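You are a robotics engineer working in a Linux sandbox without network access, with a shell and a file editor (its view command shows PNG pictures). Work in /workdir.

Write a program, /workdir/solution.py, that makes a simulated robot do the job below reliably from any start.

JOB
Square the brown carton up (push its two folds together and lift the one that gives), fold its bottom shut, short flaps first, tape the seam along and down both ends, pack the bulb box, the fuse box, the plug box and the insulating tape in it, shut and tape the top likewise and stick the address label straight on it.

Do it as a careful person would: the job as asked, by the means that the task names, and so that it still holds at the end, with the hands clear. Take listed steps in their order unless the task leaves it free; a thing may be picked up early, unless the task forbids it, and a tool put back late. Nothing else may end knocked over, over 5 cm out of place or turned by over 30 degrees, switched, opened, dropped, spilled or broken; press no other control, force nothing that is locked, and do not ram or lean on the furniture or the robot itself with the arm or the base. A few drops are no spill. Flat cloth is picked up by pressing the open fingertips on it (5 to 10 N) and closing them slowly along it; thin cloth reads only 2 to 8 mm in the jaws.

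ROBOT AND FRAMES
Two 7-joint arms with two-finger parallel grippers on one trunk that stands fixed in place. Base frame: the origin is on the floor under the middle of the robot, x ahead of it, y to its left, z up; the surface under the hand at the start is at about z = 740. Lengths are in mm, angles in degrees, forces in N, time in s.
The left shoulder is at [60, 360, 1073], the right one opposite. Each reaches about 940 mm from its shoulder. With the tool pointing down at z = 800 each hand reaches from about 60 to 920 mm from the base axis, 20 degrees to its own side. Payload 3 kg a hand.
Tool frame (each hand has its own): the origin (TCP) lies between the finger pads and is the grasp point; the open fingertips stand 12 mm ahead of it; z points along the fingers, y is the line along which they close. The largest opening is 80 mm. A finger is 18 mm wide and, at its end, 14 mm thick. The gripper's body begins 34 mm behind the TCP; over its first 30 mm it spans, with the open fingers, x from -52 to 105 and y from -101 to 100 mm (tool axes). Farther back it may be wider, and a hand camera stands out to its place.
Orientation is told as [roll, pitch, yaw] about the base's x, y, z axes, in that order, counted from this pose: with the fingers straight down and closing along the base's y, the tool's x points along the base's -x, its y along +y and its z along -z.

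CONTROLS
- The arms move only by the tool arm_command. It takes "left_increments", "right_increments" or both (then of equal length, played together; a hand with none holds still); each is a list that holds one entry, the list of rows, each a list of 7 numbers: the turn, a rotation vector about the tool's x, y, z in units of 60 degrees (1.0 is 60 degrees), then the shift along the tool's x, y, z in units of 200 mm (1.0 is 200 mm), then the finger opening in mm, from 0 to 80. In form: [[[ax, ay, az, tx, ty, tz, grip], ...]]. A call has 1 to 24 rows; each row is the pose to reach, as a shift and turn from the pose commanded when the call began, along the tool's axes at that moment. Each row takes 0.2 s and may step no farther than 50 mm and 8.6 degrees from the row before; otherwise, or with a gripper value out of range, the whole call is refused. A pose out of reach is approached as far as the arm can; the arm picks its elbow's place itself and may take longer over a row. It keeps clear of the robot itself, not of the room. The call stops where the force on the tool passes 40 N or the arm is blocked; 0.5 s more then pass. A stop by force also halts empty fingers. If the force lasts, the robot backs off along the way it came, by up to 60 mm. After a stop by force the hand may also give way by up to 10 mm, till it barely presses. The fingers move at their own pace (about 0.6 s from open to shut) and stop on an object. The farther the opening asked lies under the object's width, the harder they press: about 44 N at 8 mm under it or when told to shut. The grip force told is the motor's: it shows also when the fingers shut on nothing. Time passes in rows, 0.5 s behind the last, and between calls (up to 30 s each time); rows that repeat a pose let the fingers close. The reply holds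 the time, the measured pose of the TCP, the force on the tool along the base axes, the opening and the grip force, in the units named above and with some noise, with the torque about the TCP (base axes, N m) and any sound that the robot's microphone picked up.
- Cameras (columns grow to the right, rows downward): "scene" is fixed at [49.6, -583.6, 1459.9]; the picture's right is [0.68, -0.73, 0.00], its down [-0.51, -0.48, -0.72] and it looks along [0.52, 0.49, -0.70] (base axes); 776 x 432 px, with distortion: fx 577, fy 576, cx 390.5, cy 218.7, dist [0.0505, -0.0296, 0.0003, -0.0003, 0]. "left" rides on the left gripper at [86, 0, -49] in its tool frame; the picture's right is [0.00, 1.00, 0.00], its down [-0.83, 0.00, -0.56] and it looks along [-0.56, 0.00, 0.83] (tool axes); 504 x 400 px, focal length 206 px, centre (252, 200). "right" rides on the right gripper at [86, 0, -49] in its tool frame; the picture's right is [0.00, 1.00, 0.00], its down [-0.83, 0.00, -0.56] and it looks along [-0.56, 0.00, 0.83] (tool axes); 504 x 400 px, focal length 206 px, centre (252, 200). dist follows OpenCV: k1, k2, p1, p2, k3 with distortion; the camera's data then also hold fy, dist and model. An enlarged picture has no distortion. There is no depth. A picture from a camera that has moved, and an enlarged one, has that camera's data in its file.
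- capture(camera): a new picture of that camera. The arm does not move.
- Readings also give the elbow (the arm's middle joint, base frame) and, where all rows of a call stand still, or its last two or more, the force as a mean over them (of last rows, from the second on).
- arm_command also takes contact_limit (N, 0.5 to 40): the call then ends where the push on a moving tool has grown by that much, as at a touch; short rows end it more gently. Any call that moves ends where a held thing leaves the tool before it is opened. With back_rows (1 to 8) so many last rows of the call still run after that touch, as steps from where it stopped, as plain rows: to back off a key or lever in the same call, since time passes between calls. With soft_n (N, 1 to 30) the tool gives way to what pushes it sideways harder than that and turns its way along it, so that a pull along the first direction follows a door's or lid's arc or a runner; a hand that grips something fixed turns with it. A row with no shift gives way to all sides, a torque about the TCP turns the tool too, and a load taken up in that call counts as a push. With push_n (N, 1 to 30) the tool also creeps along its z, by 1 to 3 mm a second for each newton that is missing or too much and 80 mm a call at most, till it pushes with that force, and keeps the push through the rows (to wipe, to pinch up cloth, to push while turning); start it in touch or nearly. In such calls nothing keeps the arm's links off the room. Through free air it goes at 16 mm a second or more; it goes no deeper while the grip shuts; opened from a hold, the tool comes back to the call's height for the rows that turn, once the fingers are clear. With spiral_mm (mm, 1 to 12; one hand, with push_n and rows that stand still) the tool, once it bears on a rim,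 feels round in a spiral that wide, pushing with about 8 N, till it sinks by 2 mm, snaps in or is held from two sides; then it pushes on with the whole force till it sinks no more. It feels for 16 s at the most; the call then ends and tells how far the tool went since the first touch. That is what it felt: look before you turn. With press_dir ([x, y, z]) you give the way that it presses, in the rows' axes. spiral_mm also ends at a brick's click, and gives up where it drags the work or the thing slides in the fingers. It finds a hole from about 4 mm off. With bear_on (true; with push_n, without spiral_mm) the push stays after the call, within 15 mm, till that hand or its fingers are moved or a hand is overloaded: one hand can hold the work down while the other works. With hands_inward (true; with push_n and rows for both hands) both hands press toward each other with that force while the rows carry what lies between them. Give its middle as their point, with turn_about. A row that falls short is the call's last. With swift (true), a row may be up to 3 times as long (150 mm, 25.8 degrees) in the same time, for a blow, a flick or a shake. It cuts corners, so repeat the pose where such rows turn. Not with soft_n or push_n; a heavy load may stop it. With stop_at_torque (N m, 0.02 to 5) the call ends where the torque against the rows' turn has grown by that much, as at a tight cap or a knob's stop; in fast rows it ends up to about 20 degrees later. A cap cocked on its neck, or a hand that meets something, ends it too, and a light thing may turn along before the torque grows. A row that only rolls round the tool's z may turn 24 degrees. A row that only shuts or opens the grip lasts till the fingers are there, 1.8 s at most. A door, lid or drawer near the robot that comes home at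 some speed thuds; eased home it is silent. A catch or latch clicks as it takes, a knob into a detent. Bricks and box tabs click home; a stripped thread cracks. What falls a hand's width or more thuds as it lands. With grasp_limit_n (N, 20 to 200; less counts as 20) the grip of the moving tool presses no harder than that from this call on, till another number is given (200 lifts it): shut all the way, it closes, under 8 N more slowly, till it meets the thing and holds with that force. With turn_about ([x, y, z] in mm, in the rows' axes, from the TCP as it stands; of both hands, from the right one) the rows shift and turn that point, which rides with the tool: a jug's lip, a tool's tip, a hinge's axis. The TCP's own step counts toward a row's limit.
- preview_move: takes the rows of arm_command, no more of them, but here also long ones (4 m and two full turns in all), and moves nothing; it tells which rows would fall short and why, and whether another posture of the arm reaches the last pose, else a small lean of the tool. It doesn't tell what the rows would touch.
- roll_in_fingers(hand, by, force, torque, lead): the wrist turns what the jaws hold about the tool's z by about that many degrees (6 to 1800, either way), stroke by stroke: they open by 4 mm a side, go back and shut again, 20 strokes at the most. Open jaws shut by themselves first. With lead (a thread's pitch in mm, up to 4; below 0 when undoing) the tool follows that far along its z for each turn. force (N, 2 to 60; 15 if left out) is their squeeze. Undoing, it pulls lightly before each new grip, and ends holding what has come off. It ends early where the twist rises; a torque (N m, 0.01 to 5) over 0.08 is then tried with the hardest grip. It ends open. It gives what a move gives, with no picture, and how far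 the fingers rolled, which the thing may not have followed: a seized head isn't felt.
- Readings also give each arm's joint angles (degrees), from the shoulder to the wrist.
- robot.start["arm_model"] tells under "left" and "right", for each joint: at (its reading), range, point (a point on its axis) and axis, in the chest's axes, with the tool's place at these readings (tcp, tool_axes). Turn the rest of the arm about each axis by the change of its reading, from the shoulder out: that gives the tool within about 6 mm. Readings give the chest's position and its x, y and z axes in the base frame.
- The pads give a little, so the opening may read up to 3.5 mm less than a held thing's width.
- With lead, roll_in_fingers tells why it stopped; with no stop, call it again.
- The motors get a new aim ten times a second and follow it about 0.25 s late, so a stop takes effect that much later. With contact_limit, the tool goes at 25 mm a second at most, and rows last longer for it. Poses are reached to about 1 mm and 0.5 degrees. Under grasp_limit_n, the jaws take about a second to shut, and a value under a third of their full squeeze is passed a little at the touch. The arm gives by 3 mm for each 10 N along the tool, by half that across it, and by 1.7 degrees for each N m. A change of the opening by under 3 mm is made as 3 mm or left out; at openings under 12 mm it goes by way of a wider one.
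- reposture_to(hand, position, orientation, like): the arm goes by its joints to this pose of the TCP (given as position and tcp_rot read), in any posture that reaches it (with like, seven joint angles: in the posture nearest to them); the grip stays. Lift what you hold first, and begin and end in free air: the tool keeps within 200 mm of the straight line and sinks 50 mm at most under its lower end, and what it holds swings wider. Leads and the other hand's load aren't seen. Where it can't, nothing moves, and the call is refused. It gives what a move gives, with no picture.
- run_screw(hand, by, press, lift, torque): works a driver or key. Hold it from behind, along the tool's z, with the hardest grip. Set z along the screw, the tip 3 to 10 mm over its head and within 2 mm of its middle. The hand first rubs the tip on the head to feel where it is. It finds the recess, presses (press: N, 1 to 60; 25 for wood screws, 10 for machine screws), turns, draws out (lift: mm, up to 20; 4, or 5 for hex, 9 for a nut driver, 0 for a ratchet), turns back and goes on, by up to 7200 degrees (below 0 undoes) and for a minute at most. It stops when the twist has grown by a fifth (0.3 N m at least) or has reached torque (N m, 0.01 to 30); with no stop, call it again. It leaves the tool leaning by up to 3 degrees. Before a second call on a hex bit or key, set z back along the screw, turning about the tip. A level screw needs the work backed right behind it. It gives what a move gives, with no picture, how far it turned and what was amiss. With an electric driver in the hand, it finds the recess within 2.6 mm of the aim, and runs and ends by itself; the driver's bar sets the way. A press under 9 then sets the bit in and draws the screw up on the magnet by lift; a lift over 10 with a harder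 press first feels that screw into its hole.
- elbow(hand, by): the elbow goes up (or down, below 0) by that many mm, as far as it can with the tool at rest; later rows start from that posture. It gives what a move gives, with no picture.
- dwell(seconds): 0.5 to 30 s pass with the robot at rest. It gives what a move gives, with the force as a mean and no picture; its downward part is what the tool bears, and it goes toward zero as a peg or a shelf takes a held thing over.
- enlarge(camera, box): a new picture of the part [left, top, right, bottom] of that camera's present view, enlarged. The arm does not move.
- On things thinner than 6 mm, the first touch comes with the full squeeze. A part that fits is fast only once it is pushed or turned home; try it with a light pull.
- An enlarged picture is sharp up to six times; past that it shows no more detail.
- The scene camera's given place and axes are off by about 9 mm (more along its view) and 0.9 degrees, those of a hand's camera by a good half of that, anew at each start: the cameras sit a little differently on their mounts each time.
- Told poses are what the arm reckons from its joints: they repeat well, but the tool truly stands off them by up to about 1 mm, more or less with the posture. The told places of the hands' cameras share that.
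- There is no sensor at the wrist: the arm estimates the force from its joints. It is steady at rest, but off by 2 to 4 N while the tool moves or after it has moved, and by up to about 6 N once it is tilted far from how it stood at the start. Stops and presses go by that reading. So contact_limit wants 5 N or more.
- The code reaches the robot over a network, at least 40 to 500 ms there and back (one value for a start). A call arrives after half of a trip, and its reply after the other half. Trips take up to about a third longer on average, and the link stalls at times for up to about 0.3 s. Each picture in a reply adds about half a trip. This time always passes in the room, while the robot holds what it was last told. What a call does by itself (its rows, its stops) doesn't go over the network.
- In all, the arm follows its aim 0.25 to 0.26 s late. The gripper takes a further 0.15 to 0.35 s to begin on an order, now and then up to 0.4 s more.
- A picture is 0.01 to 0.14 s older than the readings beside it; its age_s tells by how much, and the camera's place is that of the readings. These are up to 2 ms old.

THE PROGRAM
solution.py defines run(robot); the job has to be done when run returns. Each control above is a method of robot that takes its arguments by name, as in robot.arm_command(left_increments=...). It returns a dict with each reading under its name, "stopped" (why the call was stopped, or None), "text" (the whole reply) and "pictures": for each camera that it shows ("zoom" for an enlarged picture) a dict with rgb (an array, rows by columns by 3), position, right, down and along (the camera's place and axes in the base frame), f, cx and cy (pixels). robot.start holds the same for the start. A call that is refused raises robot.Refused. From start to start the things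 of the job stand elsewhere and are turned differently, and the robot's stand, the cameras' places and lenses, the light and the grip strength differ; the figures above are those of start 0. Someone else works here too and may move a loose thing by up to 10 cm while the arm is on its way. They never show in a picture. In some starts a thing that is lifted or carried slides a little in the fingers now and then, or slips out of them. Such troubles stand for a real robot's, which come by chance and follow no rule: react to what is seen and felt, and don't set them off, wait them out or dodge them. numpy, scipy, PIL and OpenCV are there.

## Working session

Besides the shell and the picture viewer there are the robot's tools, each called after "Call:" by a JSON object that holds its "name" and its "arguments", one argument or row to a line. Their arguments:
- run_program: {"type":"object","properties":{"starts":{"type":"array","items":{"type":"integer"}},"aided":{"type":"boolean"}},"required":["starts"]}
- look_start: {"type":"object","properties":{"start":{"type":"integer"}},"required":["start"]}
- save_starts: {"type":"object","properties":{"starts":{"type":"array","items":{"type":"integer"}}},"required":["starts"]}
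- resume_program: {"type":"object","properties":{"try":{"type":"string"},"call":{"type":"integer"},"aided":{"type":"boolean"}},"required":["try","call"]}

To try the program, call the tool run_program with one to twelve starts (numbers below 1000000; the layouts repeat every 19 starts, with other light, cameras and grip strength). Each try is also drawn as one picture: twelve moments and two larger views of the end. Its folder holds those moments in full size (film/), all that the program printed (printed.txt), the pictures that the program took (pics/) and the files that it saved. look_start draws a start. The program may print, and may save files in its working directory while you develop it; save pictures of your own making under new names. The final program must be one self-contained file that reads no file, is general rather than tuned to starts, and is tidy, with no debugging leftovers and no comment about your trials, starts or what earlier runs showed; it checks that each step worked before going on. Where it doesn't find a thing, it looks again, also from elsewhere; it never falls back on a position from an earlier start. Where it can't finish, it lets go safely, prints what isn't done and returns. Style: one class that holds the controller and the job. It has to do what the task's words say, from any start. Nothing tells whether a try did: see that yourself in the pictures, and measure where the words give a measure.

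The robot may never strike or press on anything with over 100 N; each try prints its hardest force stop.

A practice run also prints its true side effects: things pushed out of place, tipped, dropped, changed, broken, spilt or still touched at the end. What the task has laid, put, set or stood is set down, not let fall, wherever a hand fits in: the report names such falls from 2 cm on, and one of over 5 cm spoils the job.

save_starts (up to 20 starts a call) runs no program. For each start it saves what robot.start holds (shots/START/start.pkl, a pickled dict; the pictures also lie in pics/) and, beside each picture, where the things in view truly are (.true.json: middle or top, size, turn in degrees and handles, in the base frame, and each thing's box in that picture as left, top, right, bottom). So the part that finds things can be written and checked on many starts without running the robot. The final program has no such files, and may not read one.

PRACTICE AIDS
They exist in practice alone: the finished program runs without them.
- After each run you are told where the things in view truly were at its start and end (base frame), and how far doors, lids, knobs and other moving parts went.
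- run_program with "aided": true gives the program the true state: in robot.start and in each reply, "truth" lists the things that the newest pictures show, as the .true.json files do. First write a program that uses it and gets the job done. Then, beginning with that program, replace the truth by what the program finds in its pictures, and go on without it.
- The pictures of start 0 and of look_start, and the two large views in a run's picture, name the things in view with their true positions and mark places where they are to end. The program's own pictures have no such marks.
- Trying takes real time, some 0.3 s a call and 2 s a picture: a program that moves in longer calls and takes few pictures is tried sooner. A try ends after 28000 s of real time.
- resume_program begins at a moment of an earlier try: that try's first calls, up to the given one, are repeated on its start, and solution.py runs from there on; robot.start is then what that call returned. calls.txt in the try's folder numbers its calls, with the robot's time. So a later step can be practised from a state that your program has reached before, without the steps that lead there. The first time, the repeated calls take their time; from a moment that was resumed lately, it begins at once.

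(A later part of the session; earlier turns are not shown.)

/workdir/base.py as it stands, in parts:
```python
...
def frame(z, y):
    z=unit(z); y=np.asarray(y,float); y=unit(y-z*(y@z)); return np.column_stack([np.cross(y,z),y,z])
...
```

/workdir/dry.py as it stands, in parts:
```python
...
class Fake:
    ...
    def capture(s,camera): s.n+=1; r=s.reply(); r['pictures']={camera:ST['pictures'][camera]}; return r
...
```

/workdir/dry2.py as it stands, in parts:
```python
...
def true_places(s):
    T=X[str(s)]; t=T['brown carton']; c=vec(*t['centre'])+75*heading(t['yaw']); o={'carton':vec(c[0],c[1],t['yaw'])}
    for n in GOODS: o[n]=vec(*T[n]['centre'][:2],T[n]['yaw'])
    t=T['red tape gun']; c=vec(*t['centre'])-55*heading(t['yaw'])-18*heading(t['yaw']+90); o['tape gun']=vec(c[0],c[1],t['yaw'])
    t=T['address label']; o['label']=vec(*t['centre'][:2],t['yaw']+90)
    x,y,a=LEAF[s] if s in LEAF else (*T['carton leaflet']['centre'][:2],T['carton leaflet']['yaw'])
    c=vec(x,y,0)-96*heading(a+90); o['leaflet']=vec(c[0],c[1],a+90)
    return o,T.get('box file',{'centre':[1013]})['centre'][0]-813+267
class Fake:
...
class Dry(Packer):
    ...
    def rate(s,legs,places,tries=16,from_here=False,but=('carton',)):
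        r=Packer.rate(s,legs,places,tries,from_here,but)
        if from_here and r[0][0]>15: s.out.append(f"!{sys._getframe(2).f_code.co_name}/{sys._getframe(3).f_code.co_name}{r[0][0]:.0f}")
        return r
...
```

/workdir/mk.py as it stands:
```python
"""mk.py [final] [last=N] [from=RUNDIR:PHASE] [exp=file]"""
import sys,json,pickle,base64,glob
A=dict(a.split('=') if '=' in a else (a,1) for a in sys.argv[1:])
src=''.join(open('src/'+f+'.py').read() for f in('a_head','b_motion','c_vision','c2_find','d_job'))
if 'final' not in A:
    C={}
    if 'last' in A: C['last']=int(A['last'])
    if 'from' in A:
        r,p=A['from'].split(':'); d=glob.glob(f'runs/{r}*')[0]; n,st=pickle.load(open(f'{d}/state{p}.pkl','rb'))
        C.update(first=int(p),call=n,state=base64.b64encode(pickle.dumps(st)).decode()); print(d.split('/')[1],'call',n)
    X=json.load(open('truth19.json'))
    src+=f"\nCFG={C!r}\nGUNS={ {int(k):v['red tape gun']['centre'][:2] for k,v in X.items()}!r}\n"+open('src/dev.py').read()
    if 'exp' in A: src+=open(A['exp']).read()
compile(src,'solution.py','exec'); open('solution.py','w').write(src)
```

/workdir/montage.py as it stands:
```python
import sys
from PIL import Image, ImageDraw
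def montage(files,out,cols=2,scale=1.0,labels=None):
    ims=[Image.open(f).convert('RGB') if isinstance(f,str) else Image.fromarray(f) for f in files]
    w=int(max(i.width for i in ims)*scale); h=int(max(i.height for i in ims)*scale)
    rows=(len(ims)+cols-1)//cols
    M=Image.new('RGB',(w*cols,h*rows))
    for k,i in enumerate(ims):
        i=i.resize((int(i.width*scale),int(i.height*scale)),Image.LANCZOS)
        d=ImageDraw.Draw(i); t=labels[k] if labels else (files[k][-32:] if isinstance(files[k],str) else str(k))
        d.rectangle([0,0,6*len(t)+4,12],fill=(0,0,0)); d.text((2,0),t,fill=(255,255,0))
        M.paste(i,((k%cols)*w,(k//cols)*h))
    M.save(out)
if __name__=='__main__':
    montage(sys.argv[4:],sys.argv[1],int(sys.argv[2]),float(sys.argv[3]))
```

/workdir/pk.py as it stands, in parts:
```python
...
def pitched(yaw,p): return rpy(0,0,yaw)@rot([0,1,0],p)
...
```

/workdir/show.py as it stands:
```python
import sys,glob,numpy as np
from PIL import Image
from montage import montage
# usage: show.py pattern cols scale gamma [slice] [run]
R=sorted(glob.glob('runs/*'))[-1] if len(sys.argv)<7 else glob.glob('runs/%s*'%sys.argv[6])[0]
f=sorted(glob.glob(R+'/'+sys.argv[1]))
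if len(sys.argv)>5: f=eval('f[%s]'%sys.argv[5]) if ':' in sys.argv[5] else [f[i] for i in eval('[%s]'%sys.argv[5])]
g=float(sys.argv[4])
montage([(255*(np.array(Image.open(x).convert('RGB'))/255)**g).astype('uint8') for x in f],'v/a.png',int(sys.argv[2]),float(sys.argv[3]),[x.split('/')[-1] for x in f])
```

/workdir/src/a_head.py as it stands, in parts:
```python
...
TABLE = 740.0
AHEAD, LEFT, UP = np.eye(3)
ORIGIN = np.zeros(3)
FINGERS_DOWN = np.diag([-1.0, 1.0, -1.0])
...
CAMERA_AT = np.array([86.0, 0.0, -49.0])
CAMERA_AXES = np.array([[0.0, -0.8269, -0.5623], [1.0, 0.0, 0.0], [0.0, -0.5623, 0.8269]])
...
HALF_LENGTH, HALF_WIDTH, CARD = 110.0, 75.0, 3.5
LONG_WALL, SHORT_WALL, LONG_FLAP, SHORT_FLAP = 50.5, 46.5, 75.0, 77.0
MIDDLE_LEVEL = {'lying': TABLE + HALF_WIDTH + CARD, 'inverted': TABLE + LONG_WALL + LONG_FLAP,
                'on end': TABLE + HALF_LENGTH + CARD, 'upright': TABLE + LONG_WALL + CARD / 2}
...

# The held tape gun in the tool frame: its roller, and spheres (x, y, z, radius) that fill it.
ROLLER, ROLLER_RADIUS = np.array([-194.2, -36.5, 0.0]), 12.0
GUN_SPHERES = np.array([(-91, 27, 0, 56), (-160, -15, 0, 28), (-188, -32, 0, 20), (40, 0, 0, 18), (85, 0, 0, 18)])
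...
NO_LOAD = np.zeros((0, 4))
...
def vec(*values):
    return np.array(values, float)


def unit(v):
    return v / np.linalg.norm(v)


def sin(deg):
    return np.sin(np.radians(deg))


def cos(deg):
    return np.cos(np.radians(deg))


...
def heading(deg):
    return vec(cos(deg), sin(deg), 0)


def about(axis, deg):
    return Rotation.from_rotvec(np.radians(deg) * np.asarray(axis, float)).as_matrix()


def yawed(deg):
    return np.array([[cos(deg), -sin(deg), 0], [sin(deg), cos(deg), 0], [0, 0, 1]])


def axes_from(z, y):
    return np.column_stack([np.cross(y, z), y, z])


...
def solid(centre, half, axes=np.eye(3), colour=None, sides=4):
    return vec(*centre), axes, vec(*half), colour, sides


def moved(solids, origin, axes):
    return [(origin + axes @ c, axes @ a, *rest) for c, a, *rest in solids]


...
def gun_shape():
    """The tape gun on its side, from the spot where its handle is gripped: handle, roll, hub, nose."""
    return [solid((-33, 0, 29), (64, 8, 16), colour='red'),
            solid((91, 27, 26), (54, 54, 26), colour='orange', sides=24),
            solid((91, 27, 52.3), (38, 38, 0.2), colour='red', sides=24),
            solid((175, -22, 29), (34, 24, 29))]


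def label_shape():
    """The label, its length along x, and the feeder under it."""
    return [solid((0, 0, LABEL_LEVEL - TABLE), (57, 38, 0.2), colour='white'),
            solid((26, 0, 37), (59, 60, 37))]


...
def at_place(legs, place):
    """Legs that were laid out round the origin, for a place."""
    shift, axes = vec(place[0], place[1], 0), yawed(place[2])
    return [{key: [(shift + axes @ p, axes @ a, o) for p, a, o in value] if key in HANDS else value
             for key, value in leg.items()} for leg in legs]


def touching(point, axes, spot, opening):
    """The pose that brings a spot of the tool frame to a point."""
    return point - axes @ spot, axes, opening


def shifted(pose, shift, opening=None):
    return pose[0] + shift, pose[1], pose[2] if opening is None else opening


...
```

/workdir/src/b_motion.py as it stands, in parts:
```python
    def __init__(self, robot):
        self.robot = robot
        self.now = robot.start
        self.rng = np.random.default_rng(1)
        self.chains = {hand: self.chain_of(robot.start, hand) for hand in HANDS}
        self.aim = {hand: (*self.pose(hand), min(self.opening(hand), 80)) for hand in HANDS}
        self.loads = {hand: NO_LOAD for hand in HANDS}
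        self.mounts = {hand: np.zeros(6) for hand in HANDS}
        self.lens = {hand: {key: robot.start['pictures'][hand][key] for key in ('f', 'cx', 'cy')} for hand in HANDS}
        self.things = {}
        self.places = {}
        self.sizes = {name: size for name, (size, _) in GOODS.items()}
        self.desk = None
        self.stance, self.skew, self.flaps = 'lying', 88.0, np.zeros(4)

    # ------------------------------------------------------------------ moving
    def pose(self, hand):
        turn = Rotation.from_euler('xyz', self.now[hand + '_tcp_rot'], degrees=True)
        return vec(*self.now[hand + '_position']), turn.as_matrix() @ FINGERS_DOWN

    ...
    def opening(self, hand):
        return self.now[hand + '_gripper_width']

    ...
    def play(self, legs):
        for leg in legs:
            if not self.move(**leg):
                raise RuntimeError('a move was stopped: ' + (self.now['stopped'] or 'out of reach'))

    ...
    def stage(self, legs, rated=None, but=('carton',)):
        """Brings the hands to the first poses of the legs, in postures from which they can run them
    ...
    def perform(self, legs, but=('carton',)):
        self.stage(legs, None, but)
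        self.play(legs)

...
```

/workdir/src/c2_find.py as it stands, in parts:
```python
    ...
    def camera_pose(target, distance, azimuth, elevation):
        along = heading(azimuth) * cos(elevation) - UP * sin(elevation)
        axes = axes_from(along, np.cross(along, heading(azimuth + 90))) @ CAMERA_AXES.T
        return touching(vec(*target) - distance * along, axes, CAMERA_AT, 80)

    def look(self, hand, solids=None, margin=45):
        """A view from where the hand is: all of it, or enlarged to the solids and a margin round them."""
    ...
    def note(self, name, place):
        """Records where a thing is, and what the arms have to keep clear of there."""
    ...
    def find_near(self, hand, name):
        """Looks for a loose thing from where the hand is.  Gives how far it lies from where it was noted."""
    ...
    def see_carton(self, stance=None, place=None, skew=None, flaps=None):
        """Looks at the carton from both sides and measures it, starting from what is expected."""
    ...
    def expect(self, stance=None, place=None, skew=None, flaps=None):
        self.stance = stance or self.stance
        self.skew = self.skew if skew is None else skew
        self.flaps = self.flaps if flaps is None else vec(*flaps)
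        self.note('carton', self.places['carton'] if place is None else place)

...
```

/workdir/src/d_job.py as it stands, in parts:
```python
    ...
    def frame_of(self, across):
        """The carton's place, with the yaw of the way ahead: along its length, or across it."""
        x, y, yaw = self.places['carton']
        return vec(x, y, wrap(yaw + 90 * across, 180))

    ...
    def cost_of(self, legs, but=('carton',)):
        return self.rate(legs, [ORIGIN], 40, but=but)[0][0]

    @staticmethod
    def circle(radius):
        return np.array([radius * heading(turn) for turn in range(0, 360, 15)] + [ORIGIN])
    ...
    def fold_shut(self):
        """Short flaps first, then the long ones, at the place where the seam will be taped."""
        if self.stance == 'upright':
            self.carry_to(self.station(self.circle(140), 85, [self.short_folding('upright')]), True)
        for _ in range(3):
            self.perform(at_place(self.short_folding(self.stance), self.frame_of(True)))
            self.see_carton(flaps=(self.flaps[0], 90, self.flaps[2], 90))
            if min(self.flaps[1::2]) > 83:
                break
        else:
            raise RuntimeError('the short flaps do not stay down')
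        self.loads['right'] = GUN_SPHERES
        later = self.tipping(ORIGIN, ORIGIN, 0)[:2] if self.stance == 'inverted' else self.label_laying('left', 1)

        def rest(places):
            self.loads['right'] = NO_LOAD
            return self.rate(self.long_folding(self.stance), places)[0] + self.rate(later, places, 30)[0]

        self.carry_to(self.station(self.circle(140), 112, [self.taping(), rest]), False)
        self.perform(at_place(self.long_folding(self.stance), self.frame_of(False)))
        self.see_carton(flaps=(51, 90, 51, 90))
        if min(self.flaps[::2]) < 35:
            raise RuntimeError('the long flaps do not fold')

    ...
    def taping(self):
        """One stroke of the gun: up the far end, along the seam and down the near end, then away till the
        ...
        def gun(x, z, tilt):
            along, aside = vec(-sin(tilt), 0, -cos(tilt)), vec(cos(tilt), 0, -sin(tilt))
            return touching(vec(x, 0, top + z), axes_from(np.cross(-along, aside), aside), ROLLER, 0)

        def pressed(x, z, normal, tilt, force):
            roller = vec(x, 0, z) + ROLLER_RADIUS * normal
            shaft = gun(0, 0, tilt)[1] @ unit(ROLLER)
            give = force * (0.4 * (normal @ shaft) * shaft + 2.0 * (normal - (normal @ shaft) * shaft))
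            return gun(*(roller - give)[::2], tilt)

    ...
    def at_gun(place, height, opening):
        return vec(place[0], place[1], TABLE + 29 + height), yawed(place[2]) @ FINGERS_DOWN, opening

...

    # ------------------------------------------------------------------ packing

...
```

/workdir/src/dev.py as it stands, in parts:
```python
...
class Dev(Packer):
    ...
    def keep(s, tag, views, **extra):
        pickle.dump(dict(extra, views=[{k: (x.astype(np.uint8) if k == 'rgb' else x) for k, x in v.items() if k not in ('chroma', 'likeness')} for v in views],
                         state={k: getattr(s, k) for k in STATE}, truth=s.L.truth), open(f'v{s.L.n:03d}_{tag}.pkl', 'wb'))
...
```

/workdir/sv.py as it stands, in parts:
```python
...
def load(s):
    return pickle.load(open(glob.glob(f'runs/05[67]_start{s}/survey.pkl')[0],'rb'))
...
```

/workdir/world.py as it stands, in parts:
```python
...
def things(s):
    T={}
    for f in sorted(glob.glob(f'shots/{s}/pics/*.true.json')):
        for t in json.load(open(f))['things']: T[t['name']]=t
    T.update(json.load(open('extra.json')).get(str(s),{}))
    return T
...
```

View /workdir/v/a.png

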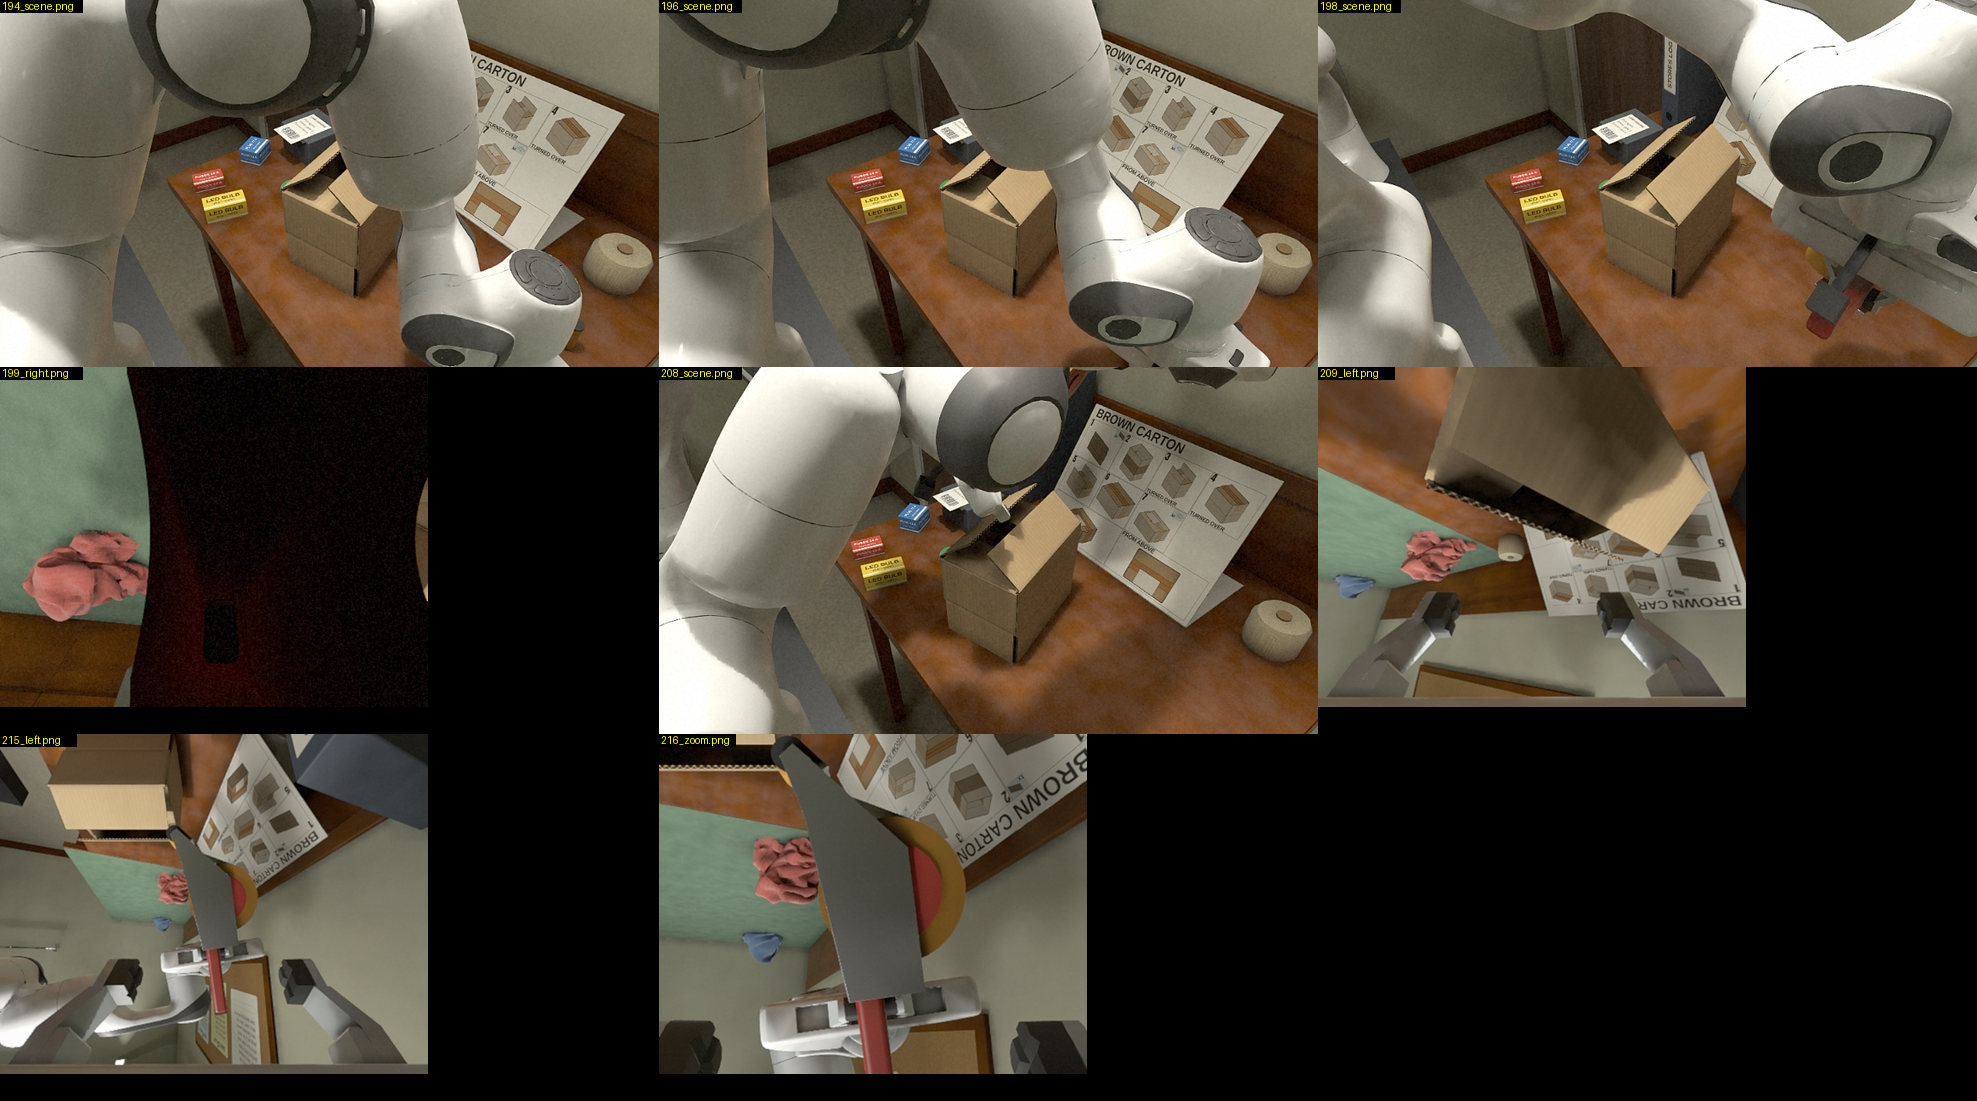

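```bash
cd /workdir; python3 - <<'E'
p='/workdir/src/a_head.py'; s=open(p).read()
s=s.replace('''# The held tape gun in the tool frame: its roller, and spheres (x, y, z, radius) that fill it.
''','''# The tape gun, in the frame of a hand that comes square on its handle: its roller, and spheres (x, y, z, radius)
# that fill it.  Its seat is how it lies in the jaws: shifted along x and z, and pitched.  It is taken at the
# pitch to which its weight would turn it.
GUN_SEAT = np.array([0.0, 0.0, 22.0])
''')
s=s.replace('''def label_shape():''','''def held_gun_shape(seat):
    """The tape gun in the tool frame."""
    axes = about(LEFT, seat[2]) @ FINGERS_DOWN
    return moved(gun_shape(), vec(seat[0], 0, seat[1]) - 29 * axes[:, 2], axes)


def label_shape():''')
s=s.replace("        self.desk = None\n","        self.desk = None\n        self.seat = GUN_SEAT\n")
open(p,'w').write(s)
p='/workdir/src/d_job.py'; s=open(p).read()
s=s.replace('''            return touching(vec(x, 0, top + z), axes_from(np.cross(-along, aside), aside), ROLLER, 0)
''','''            return self.wielding(touching(vec(x, 0, top + z), axes_from(np.cross(-along, aside), aside), ROLLER, 0))
''')
s=s.replace('''            shaft = gun(0, 0, tilt)[1] @ unit(ROLLER)
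''','''            shaft = gun(0, 0, tilt)[1] @ about(LEFT, self.seat[2]) @ unit(ROLLER)
''')
old=s[s.index("    @staticmethod\n    def at_gun("):s.index("    # ------------------------------------------------------------------ packing")]
new='''    def wielding(self, pose):
        """The hand's pose that gives the held gun a pose."""
        return touching(pose[0], pose[1] @ about(LEFT, -self.seat[2]), vec(self.seat[0], 0, self.seat[1]), pose[2])

    def hold_gun(self, seat):
        self.seat = seat
        self.loads['right'] = np.column_stack([GUN_SPHERES[:, :3] @ about(LEFT, -seat[2]) + (seat[0], 0, seat[1]),
                                               GUN_SPHERES[:, 3]])

    def over_gun(self, height, opening):
        x, y, yaw = self.places['tape gun']
        return self.wielding((vec(x, y, TABLE + 29 + height), yawed(yaw) @ FINGERS_DOWN, opening))

    def take_gun(self):
        self.seat = GUN_SEAT
        self.stage([{'right': [self.over_gun(height, 60) for height in (150, 0, 200)]}], but=('tape gun', 'carton'))
        self.play([{'right': [self.over_gun(150, 60)]}])
        self.find_near('right', 'tape gun')
        self.play([{'right': [self.over_gun(150, 60), self.over_gun(50, 60)]},
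                   {'right': [self.over_gun(0, 60)], 'step': 12},
                   {'right': [self.over_gun(0, 0)], 'hold': 5, 'options': {'grasp_limit_n': 200}},
                   {'right': [self.over_gun(40, 0)], 'step': 8}, {'right': [self.over_gun(260, 0)], 'step': 25}])
        del self.things['tape gun']
        self.hold_gun(GUN_SEAT)

    def see_gun(self):
        """Measures with the left camera how the gun lies in the jaws."""
        position, axes = self.pose('right')

        def build(seat):
            return moved(held_gun_shape(seat), position, axes), None

        view = self.look('left', build(self.seat)[0], 30)
        self.keep('gun', [view], pose=(position, axes))

    def return_gun(self):
        self.stage([{'right': [self.over_gun(260, 0), self.over_gun(100, 0)]}])
        self.play([{'right': [self.over_gun(30, 0)]}, {'right': [self.over_gun(0, 0)], 'step': 5, 'hold': 2},
                   {'right': [self.over_gun(0, 60)], 'hold': 3}, {'right': [self.over_gun(150, 60)], 'step': 25}])
        self.loads['right'] = NO_LOAD
        self.note('tape gun', self.places['tape gun'])
        self.find_near('right', 'tape gun')

    def tape(self):
        self.take_gun()
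        self.perform(at_place(self.taping(), self.frame_of(False)))
        self.expect(flaps=(90, 90, 90, 90))
        self.return_gun()
        self.see_carton()

'''
s=s.replace(old,new)
s=s.replace("        self.loads['right'] = GUN_SPHERES\n        later","        self.hold_gun(GUN_SEAT)\n        later")
open(p,'w').write(s)
E
cat > x2.py <<'E'
class Exp(Dev):
    def gun_true(s, tag, cam='scene'):
        s.L.capture(camera=cam); t = s.L.truth['red tape gun']; p, a = s.pose('right')
        c, h = (vec(*t['centre']) - p) @ a, (vec(*t['handles'][0]) - p) @ a
        piv = np.degrees(np.arctan2(c[2] - h[2], h[0] - c[0])); o = c - about(LEFT, piv) @ vec(-55, 18, 0)
        s.log(tag, 'fresh', t['n'] == s.L.n, 'seat', o, piv); return vec(o[0], o[2], piv)
    def run(s):
        s.seat = GUN_SEAT; s.take_gun(); s.gun_true('lifted')
        f = s.frame_of(False); legs = at_place(s.taping(), f)
        s.stage(legs); s.gun_true('staged')
        p = s.aim['right'][0] + s.aim['right'][1] @ vec(-60, 0, 25)
        s.play([{'left': [shifted(s.aim['left'], vec(0, 100, 100))]}])
        for az, el in ((-45, 25), (-15, 15)):
            p0, a0, _ = s.camera_pose(p, 330, f[2] + az, el)
            cands = [[{'left': [(p0 + a0 @ CAMERA_AT - a1 @ CAMERA_AT, a1, 80)], 'right': [s.aim['right']]}] for a1 in [about(a0 @ CAMERA_AXES[:, 2], r) @ a0 for r in (0, 90, -90, 180)]]
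            cs = [s.cost_of(c, ()) for c in cands]; s.log(cs)
            if min(cs) < 100: s.perform(cands[int(np.argmin(cs))]); s.see_gun()
        s.hold_gun(s.gun_true('looked'))
        s.perform(at_place(s.taping(), f)); s.gun_true('after')
        s.expect(flaps=(90, 90, 90, 90)); s.return_gun(); s.see_carton()
E
python3 mk.py from=064_start1:4 exp=x2.py
```

```text
064_start1 call 155
```

Call:
{"name": "resume_program", "arguments": {
  "try": "064_start1",
  "call": 155,
  "aided": true
}}

```text
start 1: the program ran to its end; ended at 438 s after 82 calls; force stops 0; side effects: none; picture: runs/066_start1/film.png
truly, at the start (base frame, mm): brown carton middle [483.0, -180.0, 742.0], turned -90.0 degrees; bulb box middle [356.0, -7.0, 760.0], turned -16.0 degrees; brown carton inside top [438.0, -180.0, 818.0], turned -90.0 degrees; fuse box middle [368.0, 104.0, 752.0], turned -15.0 degrees; plug box middle [505.0, 132.0, 760.0], turned 32.0 degrees; insulating tape middle [505.0, -36.0, 749.0], turned -77.0 degrees; address label middle [608.0, 75.0, 815.0], turned -90.0 degrees; label feeder middle [634.0, 75.0, 777.0], turned -90.0 degrees; brown carton back wall middle [483.0, -330.0, 751.0], turned to 178.0 degrees (shut 90.0, open 0.0); brown carton back bottom flap middle [394.0, -330.0, 751.0], turned to 0.0 degrees (shut 90.0, open 0.0); brown carton left wall middle [483.0, -145.0, 748.0], turned to 2.0 degrees (shut 90.0, open 0.0); brown carton right wall middle [483.0, -365.0, 744.0], turned to 2.0 degrees (shut 90.0, open 0.0); brown carton front bottom flap middle [394.0, -180.0, 742.0], turned to 0.0 degrees (shut 90.0, open 0.0); brown carton back top flap middle [572.0, -330.0, 751.0], turned to 0.0 degrees (shut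 90.0, open 0.0); brown carton left bottom flap middle [398.0, -145.0, 748.0], turned to 0.0 degrees (shut 90.0, open 0.0); brown carton right bottom flap middle [398.0, -365.0, 744.0], turned to -0.0 degrees (shut 90.0, open 0.0)
truly, at the end (base frame, mm): brown carton middle [490.0, -157.0, 866.0], turned -159.0 degrees; bulb box middle [356.0, -7.0, 760.0], turned -16.0 degrees; brown carton inside top [518.0, -229.0, 911.0], turned -159.0 degrees; fuse box middle [368.0, 104.0, 752.0], turned -15.0 degrees; plug box middle [505.0, 132.0, 760.0], turned 32.0 degrees; insulating tape middle [505.0, -36.0, 749.0], turned -77.0 degrees; address label middle [608.0, 75.0, 815.0], turned -90.0 degrees; brown carton front bottom flap middle [504.0, -193.0, 917.0], turned to 90.3 degrees (shut 90.0, open 0.0); brown carton right bottom flap middle [449.0, -255.0, 912.0], turned to 91.4 degrees (shut 90.0, open 0.0); brown carton back bottom flap middle [532.0, -265.0, 917.0], turned to 89.8 degrees (shut 90.0, open 0.0); brown carton left bottom flap middle [587.0, -203.0, 913.0], turned to 90.0 degrees (shut 90.0, open 0.0); brown carton right wall middle [413.0, -268.0, 866.0], turned to 90.0 degrees (shut 90.0, open 0.0); brown carton back wall middle [545.0, -301.0, 866.0], turned to 90.0 degrees (shut 90.0, open 0.0); brown carton left wall middle [622.0, -189.0, 866.0], turned to 90.0 degrees (shut 90.0, open 0.0); brown carton front top flap middle [491.0, -158.0, 778.0], turned to 1.2 degrees (shut 90.0, open 0.0); brown carton right top flap middle [413.0, -268.0, 782.0], turned to -0.0 degrees (shut 90.0, open 0.0)
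truly, parts that move: brown carton back wall turns from 90 (shut) to 0 (open) degrees: 178 at the start, 45.7 to 178 on the way, 90 at the end; brown carton back bottom flap turns from 90 (shut) to 0 (open) degrees: 0 at the start, -0.8 to 89.8 on the way, 89.8 at the end; brown carton left wall turns from 90 (shut) to 0 (open) degrees: 2 at the start, 2 to 134.3 on the way, 90 at the end; brown carton right wall turns from 90 (shut) to 0 (open) degrees: 2 at the start, 2 to 134.3 on the way, 90 at the end; brown carton front bottom flap turns from 90 (shut) to 0 (open) degrees: 0 at the start, 0 to 90.3 on the way, 90.3 at the end; brown carton back top flap turns from 90 (shut) to 0 (open) degrees: 0 at the start, 0 to 1 on the way, 0.9 at the end; brown carton left bottom flap turns from 90 (shut) to 0 (open) degrees: 0 at the start, 0 to 145.6 on the way, 90 at the end; brown carton right bottom flap turns from 90 (shut) to 0 (open) degrees: -0 at the start, -0 to 150.7 on the way, 91.4 at the end
```

```bash
cd /workdir; grep -v -e enlarge -e repostu -e capture runs/066_start1/log.txt | sed 's/ q\[[^]]*\]//g; s/arm_com//; s/|l [^|]*//; s/  */ /g' | grep -e '|r' -e '^#' | sed -n '5,50p' | cut -c1-150; python3 show.py 'pics/*zoom.png' 3 0.85 0.7 ':' 066
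```

```text
164 t307 {'grasp_limit_n': 200} |r [459 -605 769] [0 -22 9] F[0 1 1] T[-0.1 0.2 0.09] w22.0 g22
165 t309 |r [460 -606 809] [0 -22 9] F[-2 -1 -6] T[-0.17 -0.15 0.08] w22.0 g21
166 t311 |r [459 -606 1028] [0 -22 9] F[0 2 -5] T[-0.34 0.27 -0.05] w22.0 g21
# lifted fresh True seat [2.6 0.7 -1.1] 22.645566134426538
# staged fresh True seat [2.9 -0.9 0.4] 22.51953144150553
# [np.float64(4.4577910642168925), np.float64(4.391501465746486), np.float64(4.390225430263268), np.float64(4.493321144619381)]
182 t335 |r [711 -160 1215] [-20 67 -88] F[-1 2 -5] T[-0.14 0.11 -0.01] w22.0 g21
# [np.float64(11.757181692204064), np.float64(199.47700653123022), np.float64(5.115690093592561), np.float64(4.8913375161609345)]
190 t348 |r [711 -160 1215] [-20 67 -88] F[-1 1 -4] T[-0.23 -0.02 0.02] w22.0 g21
# looked fresh True seat [3.2 -0 -0.3] 22.391719417446996
197 t355 |r [711 -160 1212] [-20 67 -88] F[0 0 -3] T[-0.21 -0.01 0.05] w22.0 g21
199 t361 |r [708 -162 1050] [-21 66 -89] F[1 2 -3] T[-0.34 0.08 0.23] w22.0 g21
200 t364 |r [686 -170 1054] [-17 67 -86] F[3 4 -4] T[0.15 -0.56 -0.03] w22.5 g21
201 t367 |r [684 -170 1098] [-18 66 -86] F[2 4 -6] T[0.06 -0.51 -0.04] w22.5 g21
202 t369 |r [685 -170 1116] [-20 66 -88] F[0 3 -5] T[-0.05 -0.04 0.06] w22.3 g21
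203 t372 |r [610 -198 1127] [29 65 -43] F[2 5 0] T[0.06 -0.32 0.1] w23.0 g21 >>heard: rip
204 t373 |r [608 -199 1121] [30 65 -43] F[4 3 1] T[-0.05 -0.54 0.18] w23.2 g21
205 t375 |r [572 -211 1123] [30 65 -42] F[2 3 6] T[0.11 -0.73 0.07] w26.5 g21
208 t384 |r [360 -290 1091] [66 44 -12] F[2 3 1] T[-0.08 -0.24 0.28] w23.5 g21 >>heard: rip, rip, rip, rip
209 t387 |r [307 -310 1074] [72 37 -8] F[0 2 0] T[-0.22 -0.14 0.08] w23.2 g21 >>heard: rip
212 t394 |r [270 -323 1076] [72 37 -8] F[2 2 -4] T[-0.28 0.34 0.2] w22.1 g22 >>heard: rip
213 t397 |r [297 -313 1056] [72 37 -8] F[-3 2 -4] T[-0.41 0.73 0.12] w23.9 g21
214 t400 |r [297 -313 1012] [72 37 -8] F[-5 0 2] T[-0.56 0.46 0.27] w23.9 g21 >>heard: snap, rip, snap
215 t405 |r [317 -306 1053] [0 68 -69] F[-2 2 -3] T[-0.33 0.05 0.02] w22.1 g21
216 t407 |r [321 -305 1209] [0 68 -70] F[0 2 -5] T[-0.09 0.22 0.12] w22.0 g21
# after fresh True seat [-2.9 -1.2 0.4] 21.9735653798138
226 t423 |r [462 -605 800] [0 -22 9] F[0 1 -3] T[-0.22 -0.17 -0.04] w22.0 g21
227 t425 |r [462 -605 771] [0 -23 9] F[-1 1 0] T[-0.3 -0.4 0.03] w22.0 g21
228 t427 |r [462 -605 770] [0 -22 9] F[-1 0 2] T[-0.11 -0.11 0.04] w60.1 g0
229 t429 |r [462 -605 920] [0 -22 9] F[-1 1 -3] T[-0.12 -0.26 0.0] w60.1 g0
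# near tape gun 11.018048785381874 [469.4 -600.9 7.6] err [3.9 3.5 -1.4] q0.49
235 t437 |r [445 -351 1118] [0 -1 58] F[1 1 -2] T[-0.08 0.14 0.07] w79.9 g0
# carton inverted True [517.3 -228.2 -159.4] moved [-3.7 1.6 0.4] err [-0.2 0.8 -0.4] skew 0.5 [92 83 84 83] q0.68 W90/90/90 F90/91/90/90 z866.0 tilt9
```

View /workdir/v/a.png

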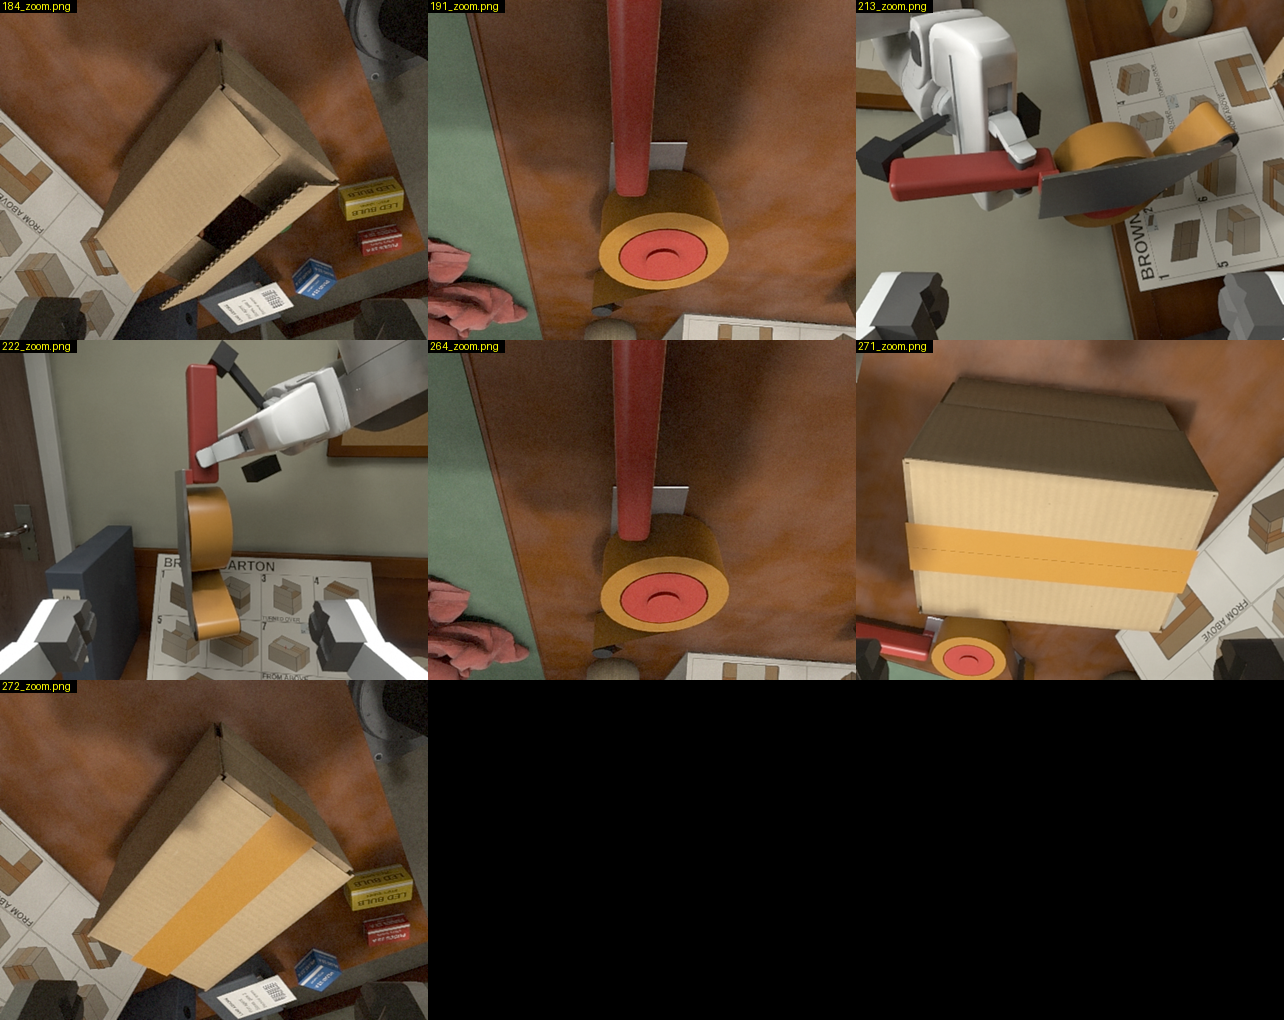

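```bash
cd /workdir; cat > x3.py <<'E'
class Exp(Dev):
    def gun_true(s, tag, cam='scene'):
        s.L.capture(camera=cam); t = s.L.truth['red tape gun']; p, a = s.pose('right')
        c, h = (vec(*t['centre']) - p) @ a, (vec(*t['handles'][0]) - p) @ a
        piv = np.degrees(np.arctan2(c[2] - h[2], h[0] - c[0])); o = c - about(LEFT, piv) @ vec(-55, 18, 0)
        s.log(tag, 'fresh', t['n'] == s.L.n, 'seat', o, piv); return vec(o[0], o[2], piv)
    def gun(s, x, z, tilt):
        along, aside = vec(-sin(tilt), 0, -cos(tilt)), vec(cos(tilt), 0, -sin(tilt))
        return s.wielding(touching(vec(x, 0, s.top + z), axes_from(np.cross(-along, aside), aside), ROLLER, 0))
    def holder(s, x, z, azimuth):
        axes = yawed(azimuth) @ about(LEFT, 28) @ yawed(180) @ FINGERS_DOWN
        return touching(vec(x, 0, s.top + z), axes, vec(9, 0, 12), 80)
    def g(s, x, z, tilt, step=4, zero=False):
        s.play(at_place([{'right': [s.gun(x, z, tilt)], 'step': step, 'turn': 4, 'hold': 3}], s.f))
        R = yawed(s.f[2]); F, T = vec(*s.now['right_force']) @ R, vec(*s.now['right_torque']) @ R
        if zero: s.z = F, T
        s.log(f'g {x} {z} {tilt} F', F - s.z[0], 'T %.2f' % (T - s.z[1])[1], 'w', s.opening('right'), 'L', vec(*s.now['left_force']) @ R, *re.findall('heard: (.*)', s.now['text']))
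    def h(s, x, z, az, step=8): s.play(at_place([{'left': [s.holder(x, z, az)], 'step': step, 'hold': 2}], s.f))
    def ends(s):
        for az in (140, 30):
            t = s.f * (1, 1, 0) + s.top * UP - np.sign(cos(az)) * 113 * heading(s.f[2])
            s.perform([{'left': [s.camera_pose(t, 300, s.f[2] - az, 55)]}]); s.look('left', [solid(t, ORIGIN)], 110)
    def setup(s):
        s.aim['right'] = (*s.pose('right'), 0); s.aim['left'] = (*s.pose('left'), 80); s.things.pop('tape gun', None); s.hold_gun(vec(3, 0, 22.4))
        s.f = s.frame_of(False); s.top = MIDDLE_LEVEL[s.stance] + LONG_WALL + CARD / 2
    def run(s):
        s.setup(); s.stage(at_place(s.taping(), s.f))
        s.h(-50, -1.5, 126); s.g(140, 40, 25, 15); s.g(135, -25, 25, 15, True)
        for x in (124, 120, 116, 112): s.g(x, -25, 25)
        for z in (-31, -37, -43, -49): s.g(112, z, 25)
        for z in (-43, -35): s.g(122, z, 25)
        s.g(133, -30, 25); s.g(133, 16, 25); s.g(95, 20, -11, 10, True)
        for z in (12, 10, 8): s.g(93, z, -11)
        s.g(75, 8, -20); s.g(55, 8, -25)
        s.g(55, 150, 0, 20); s.h(-50, 130, 126); s.ends()
E
python3 mk.py from=064_start1:4 exp=x3.py
```

```text
064_start1 call 155
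```

Call:
{"name": "resume_program", "arguments": {
  "try": "066_start1",
  "call": 192,
  "aided": true
}}

```text
start 1: the program ran to its end; ended at 360 s after 6 calls; force stops 0; side effects: parcel back bottom is still touched; parcel front bottom is still touched; tape gun is still touched; picture: runs/067_start1/film.png
truly, at the start (base frame, mm): brown carton middle [483.0, -180.0, 742.0], turned -90.0 degrees; bulb box middle [356.0, -7.0, 760.0], turned -16.0 degrees; brown carton inside top [438.0, -180.0, 818.0], turned -90.0 degrees; fuse box middle [368.0, 104.0, 752.0], turned -15.0 degrees; plug box middle [505.0, 132.0, 760.0], turned 32.0 degrees; insulating tape middle [505.0, -36.0, 749.0], turned -77.0 degrees; address label middle [608.0, 75.0, 815.0], turned -90.0 degrees; label feeder middle [634.0, 75.0, 777.0], turned -90.0 degrees; brown carton back wall middle [483.0, -330.0, 751.0], turned to 178.0 degrees (shut 90.0, open 0.0); brown carton back bottom flap middle [394.0, -330.0, 751.0], turned to 0.0 degrees (shut 90.0, open 0.0); brown carton left wall middle [483.0, -145.0, 748.0], turned to 2.0 degrees (shut 90.0, open 0.0); brown carton right wall middle [483.0, -365.0, 744.0], turned to 2.0 degrees (shut 90.0, open 0.0); brown carton front bottom flap middle [394.0, -180.0, 742.0], turned to 0.0 degrees (shut 90.0, open 0.0); brown carton back top flap middle [572.0, -330.0, 751.0], turned to 0.0 degrees (shut 90.0, open 0.0); brown carton left bottom flap middle [398.0, -145.0, 748.0], turned to 0.0 degrees (shut 90.0, open 0.0); brown carton right bottom flap middle [398.0, -365.0, 744.0], turned to -0.0 degrees (shut 90.0, open 0.0)
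truly, at the end (base frame, mm): brown carton middle [495.0, -155.0, 866.0], turned -160.0 degrees; bulb box middle [356.0, -7.0, 760.0], turned -16.0 degrees; insulating tape middle [505.0, -36.0, 749.0], turned -77.0 degrees; address label middle [608.0, 75.0, 815.0], turned -90.0 degrees; brown carton right bottom flap middle [451.0, -254.0, 912.0], turned to 91.4 degrees (shut 90.0, open 0.0); brown carton back bottom flap middle [531.0, -265.0, 919.0], turned to 86.9 degrees (shut 90.0, open 0.0); brown carton front bottom flap middle [509.0, -190.0, 919.0], turned to 87.1 degrees (shut 90.0, open 0.0); red tape gun middle [747.0, -146.0, 1078.0], turned -160.0 degrees; brown carton right wall middle [415.0, -267.0, 866.0], turned to 88.0 degrees (shut 90.0, open 0.0); brown carton back wall middle [544.0, -300.0, 866.0], turned to 92.0 degrees (shut 90.0, open 0.0); brown carton left bottom flap middle [589.0, -201.0, 913.0], turned to 89.6 degrees (shut 90.0, open 0.0); brown carton right top flap middle [415.0, -266.0, 782.0], turned to -0.0 degrees (shut 90.0, open 0.0); brown carton back top flap middle [544.0, -300.0, 778.0], turned to -0.0 degrees (shut 90.0, open 0.0); brown carton front top flap middle [496.0, -157.0, 778.0], turned to 3.2 degrees (shut 90.0, open 0.0); box file middle [863.0, 65.0, 890.0], turned -88.0 degrees; carton leaflet middle [847.0, -255.0, 873.0], turned -90.0 degrees
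truly, parts that move: brown carton back wall turns from 90 (shut) to 0 (open) degrees: 178 at the start, 91.8 to 178 on the way, 92 at the end; brown carton back bottom flap turns from 90 (shut) to 0 (open) degrees: 0 at the start, 0 to 86.9 on the way, 86.9 at the end; brown carton left wall turns from 90 (shut) to 0 (open) degrees: 2 at the start, 2 to 88.2 on the way, 88 at the end; brown carton right wall turns from 90 (shut) to 0 (open) degrees: 2 at the start, 2 to 88.2 on the way, 88 at the end; brown carton front bottom flap turns from 90 (shut) to 0 (open) degrees: 0 at the start, 0 to 87.1 on the way, 87.1 at the end; brown carton back top flap turns from 90 (shut) to 0 (open) degrees: 0 at the start, 0 to 0.7 on the way, -0 at the end; brown carton left bottom flap turns from 90 (shut) to 0 (open) degrees: 0 at the start, 0 to 89.6 on the way, 89.6 at the end; brown carton right bottom flap turns from 90 (shut) to 0 (open) degrees: -0 at the start, -0 to 91.4 on the way, 91.4 at the end
CRASH RuntimeError('a move was stopped: out of reach') run:1756/g:1742/play:342
```

```bash
cd /workdir; tail -4 runs/067_start1/log.txt | sed 's/ T\[[^]]*\]//g' | cut -c1-420
```

```text
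158 repostu t353   |l [476 -249 1032] [0 -28 -34] F[1 2 -1] w79.9 g0 q[70 25 -15 100 -10 30 32]
159 repostu t354   |r [712 -161 1212] [-20 67 -88] F[0 1 -3] w22.0 g21 q[-14 38 24 61 51 103 86]
160 arm_com t357   |l [476 -249 936] [0 -28 -34] F[1 1 6] w79.7 g0 q[69 33 -14 103 -11 19 34]
161 arm_com t360   |r [750 -146 1133] [-46 59 -112] F[-1 1 -5] w22.0 g21 q[-9 66 37 28 34 110 106] >>right hand out of reach, approached as far as the arm can: row 7 (row 7: the arm is stretched; short by 7.0 mm and 1.0 degrees)
```

```bash
cd /workdir; cat > /tmp/c.py <<'E'
import sys; sys.path.insert(0,'/workdir')
from dry2 import *
def legs(P,far,near):
    top = MIDDLE_LEVEL[P.stance] + LONG_WALL + CARD / 2
    def gun(x, z, tilt):
        along, aside = vec(-sin(tilt), 0, -cos(tilt)), vec(cos(tilt), 0, -sin(tilt))
        return P.wielding(touching(vec(x, 0, top + z), axes_from(np.cross(-along, aside), aside), ROLLER, 0))
    return [{'right':[gun(140,80,10),gun(135,-25,far),gun(115,-48,far),gun(115,-8,8),gun(95,12,-11),gun(0,10,-25),gun(-110,7,near),gun(-140,7,near),gun(-115,-12,near),gun(-115,-52,near),gun(-180,-52,-40),gun(-230,-52,-12),gun(-240,100,0)]}]
s=int(sys.argv[1])
F=Fake(pickle.load(open(f'shots/{s}/start.pkl','rb'))); P=F.P=Dry(F); P.true,P.edge=true_places(s)
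for n,p in P.true.items(): P.note(n,p)
del P.things['tape gun']; P.hold_gun(GUN_SEAT); desk=P.edge-17; print('desk',desk,P.places['leaflet'])
for stance in('inverted','upright'):
  P.stance=stance
  for far,near in((25,-55),(35,-65),(55,-80)):
    out=[]
    for psi in(-90,-70,-50,-30,-10,10,30,50):
        pl=np.array([(x,y,psi) for x in np.arange(desk+110,P.places['leaflet'][0]-120,30) for y in P.places['leaflet'][1]+np.arange(-250,151,50)])
        c=P.rate(legs(P,far,near),pl)[0]; out.append(f'{psi}:{c.min():.0f}@{pl[c.argmin()][0]:.0f},{pl[c.argmin()][1]:.0f}' if c.min()<100 else '')
    print(stance,far,near,*out,flush=True)
E
(python3 /tmp/c.py 1 > d0.txt; python3 /tmp/c.py 13 >> d0.txt) & (python3 /tmp/c.py 15 > d1.txt;  python3 /tmp/c.py 10 >> d1.txt); wait; cat d0.txt d1.txt; python3 - <<'E'
import sys; sys.path.insert(0,'/workdir')
from dry2 import *
print([(s,int(true_places(s)[1]-17),int(true_places(s)[0]['leaflet'][1])) for s in range(19)])
E
```

```text
desk 300.0 [ 751. -255.    0.]
inverted 25 -55 -90:2@530,-305 -70:2@470,-105 -50:4@440,-105 -30:9@440,-105 -10:14@470,-505 10:1@410,-505 30:1@410,-355 50:1@410,-305
inverted 35 -65 -90:5@500,-505 -70:2@620,-155 -50:9@470,-105   10:1@410,-455 30:1@410,-355 50:1@410,-355
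inverted 55 -80 -90:8@470,-505 -70:4@620,-105 -50:7@440,-155 -30:11@410,-105    50:10@410,-355
upright 25 -55 -90:4@620,-355 -70:5@530,-255   -10:14@470,-505 10:1@410,-455 30:1@410,-405 50:1@410,-305
upright 35 -65 -90:6@500,-405     10:1@410,-455 30:1@410,-405 50:1@410,-355
upright 55 -80        
desk 450 [ 889. -208.    2.]
inverted 25 -55 -90:2@650,-408 -70:2@590,-158 -50:2@560,-58 -30:8@650,-258 -10:7@590,-58   
inverted 35 -65 -90:3@680,-358 -70:2@620,-158 -50:4@560,-58     
inverted 55 -80 -90:12@710,-458 -70:4@620,-108 -50:12@560,-58     
upright 25 -55 -90:3@650,-358 -70:6@560,-258  -30:18@650,-308 -10:11@590,-58   
upright 35 -65 -90:7@710,-408 -70:10@710,-158      
upright 55 -80        
desk 250.0 [ 713. -277.   -2.]
inverted 25 -55 -90:3@510,-477 -70:3@480,-177 -50:9@450,-177 -30:12@420,-127 -10:5@480,-527 10:1@360,-527 30:1@360,-427 50:1@360,-377
inverted 35 -65 -90:3@510,-477 -70:12@570,-277 -50:10@390,-177 -30:13@420,-127  10:1@360,-527 30:1@360,-427 50:1@360,-377
inverted 55 -80 -90:8@510,-477  -50:8@420,-177   10:4@360,-527  50:1@360,-427
upright 25 -55 -90:3@570,-377 -70:11@570,-277 -50:26@390,-127  -10:13@360,-527 10:1@360,-527 30:1@360,-427 50:1@360,-377
upright 35 -65   -50:28@390,-127   10:1@360,-527 30:1@360,-427 50:1@360,-377
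upright 55 -80        
desk 400.0 [ 851. -255.    0.]
inverted 25 -55 -90:2@660,-405 -70:2@600,-155 -50:5@510,-105 -30:7@660,-255 -10:9@600,-105 10:8@510,-355  
inverted 35 -65 -90:5@510,-505 -70:2@600,-155 -50:11@510,-105     
inverted 55 -80 -90:10@660,-355 -70:5@630,-105      
upright 25 -55 -90:3@660,-405 -70:5@540,-255 -50:11@630,-505 -30:18@660,-255  10:8@510,-355 30:2@510,-455 
upright 35 -65 -90:6@510,-405 -70:11@690,-205 -50:14@510,-105     
upright 55 -80        
[(0, 300, -188), (1, 300, -255), (2, 300, -114), (3, 350, -205), (4, 350, -203), (5, 350, -249), (6, 250, -138), (7, 250, -181), (8, 350, -155), (9, 250, -200), (10, 400, -255), (11, 300, -274), (12, 250, -223), (13, 450, -208), (14, 250, -105), (15, 250, -276), (16, 300, -255), (17, 250, -205), (18, 250, -203)]
```

```bash
cd /workdir; sed -i 's/s.g(140, 40, 25, 15); s.g(135, -25, 25, 15, True)/s.g(135, 40, 10, 15); s.g(132, -20, 15, 15, True)/; s/s.g(x, -25, 25)/s.g(x, -20, 15)/; s/for z in (-31, -37, -43, -49): s.g(112, z, 25)/for z in (-26, -32, -38, -44, -49): s.g(112, z, 15)/; s/s.g(122, z, 25)/s.g(122, z, 15)/; s/s.g(133, -30, 25); s.g(133, 16, 25)/s.g(131, -30, 12); s.g(131, 16, 8)/' x3.py; python3 mk.py from=064_start1:4 exp=x3.py
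```

```text
064_start1 call 155
```

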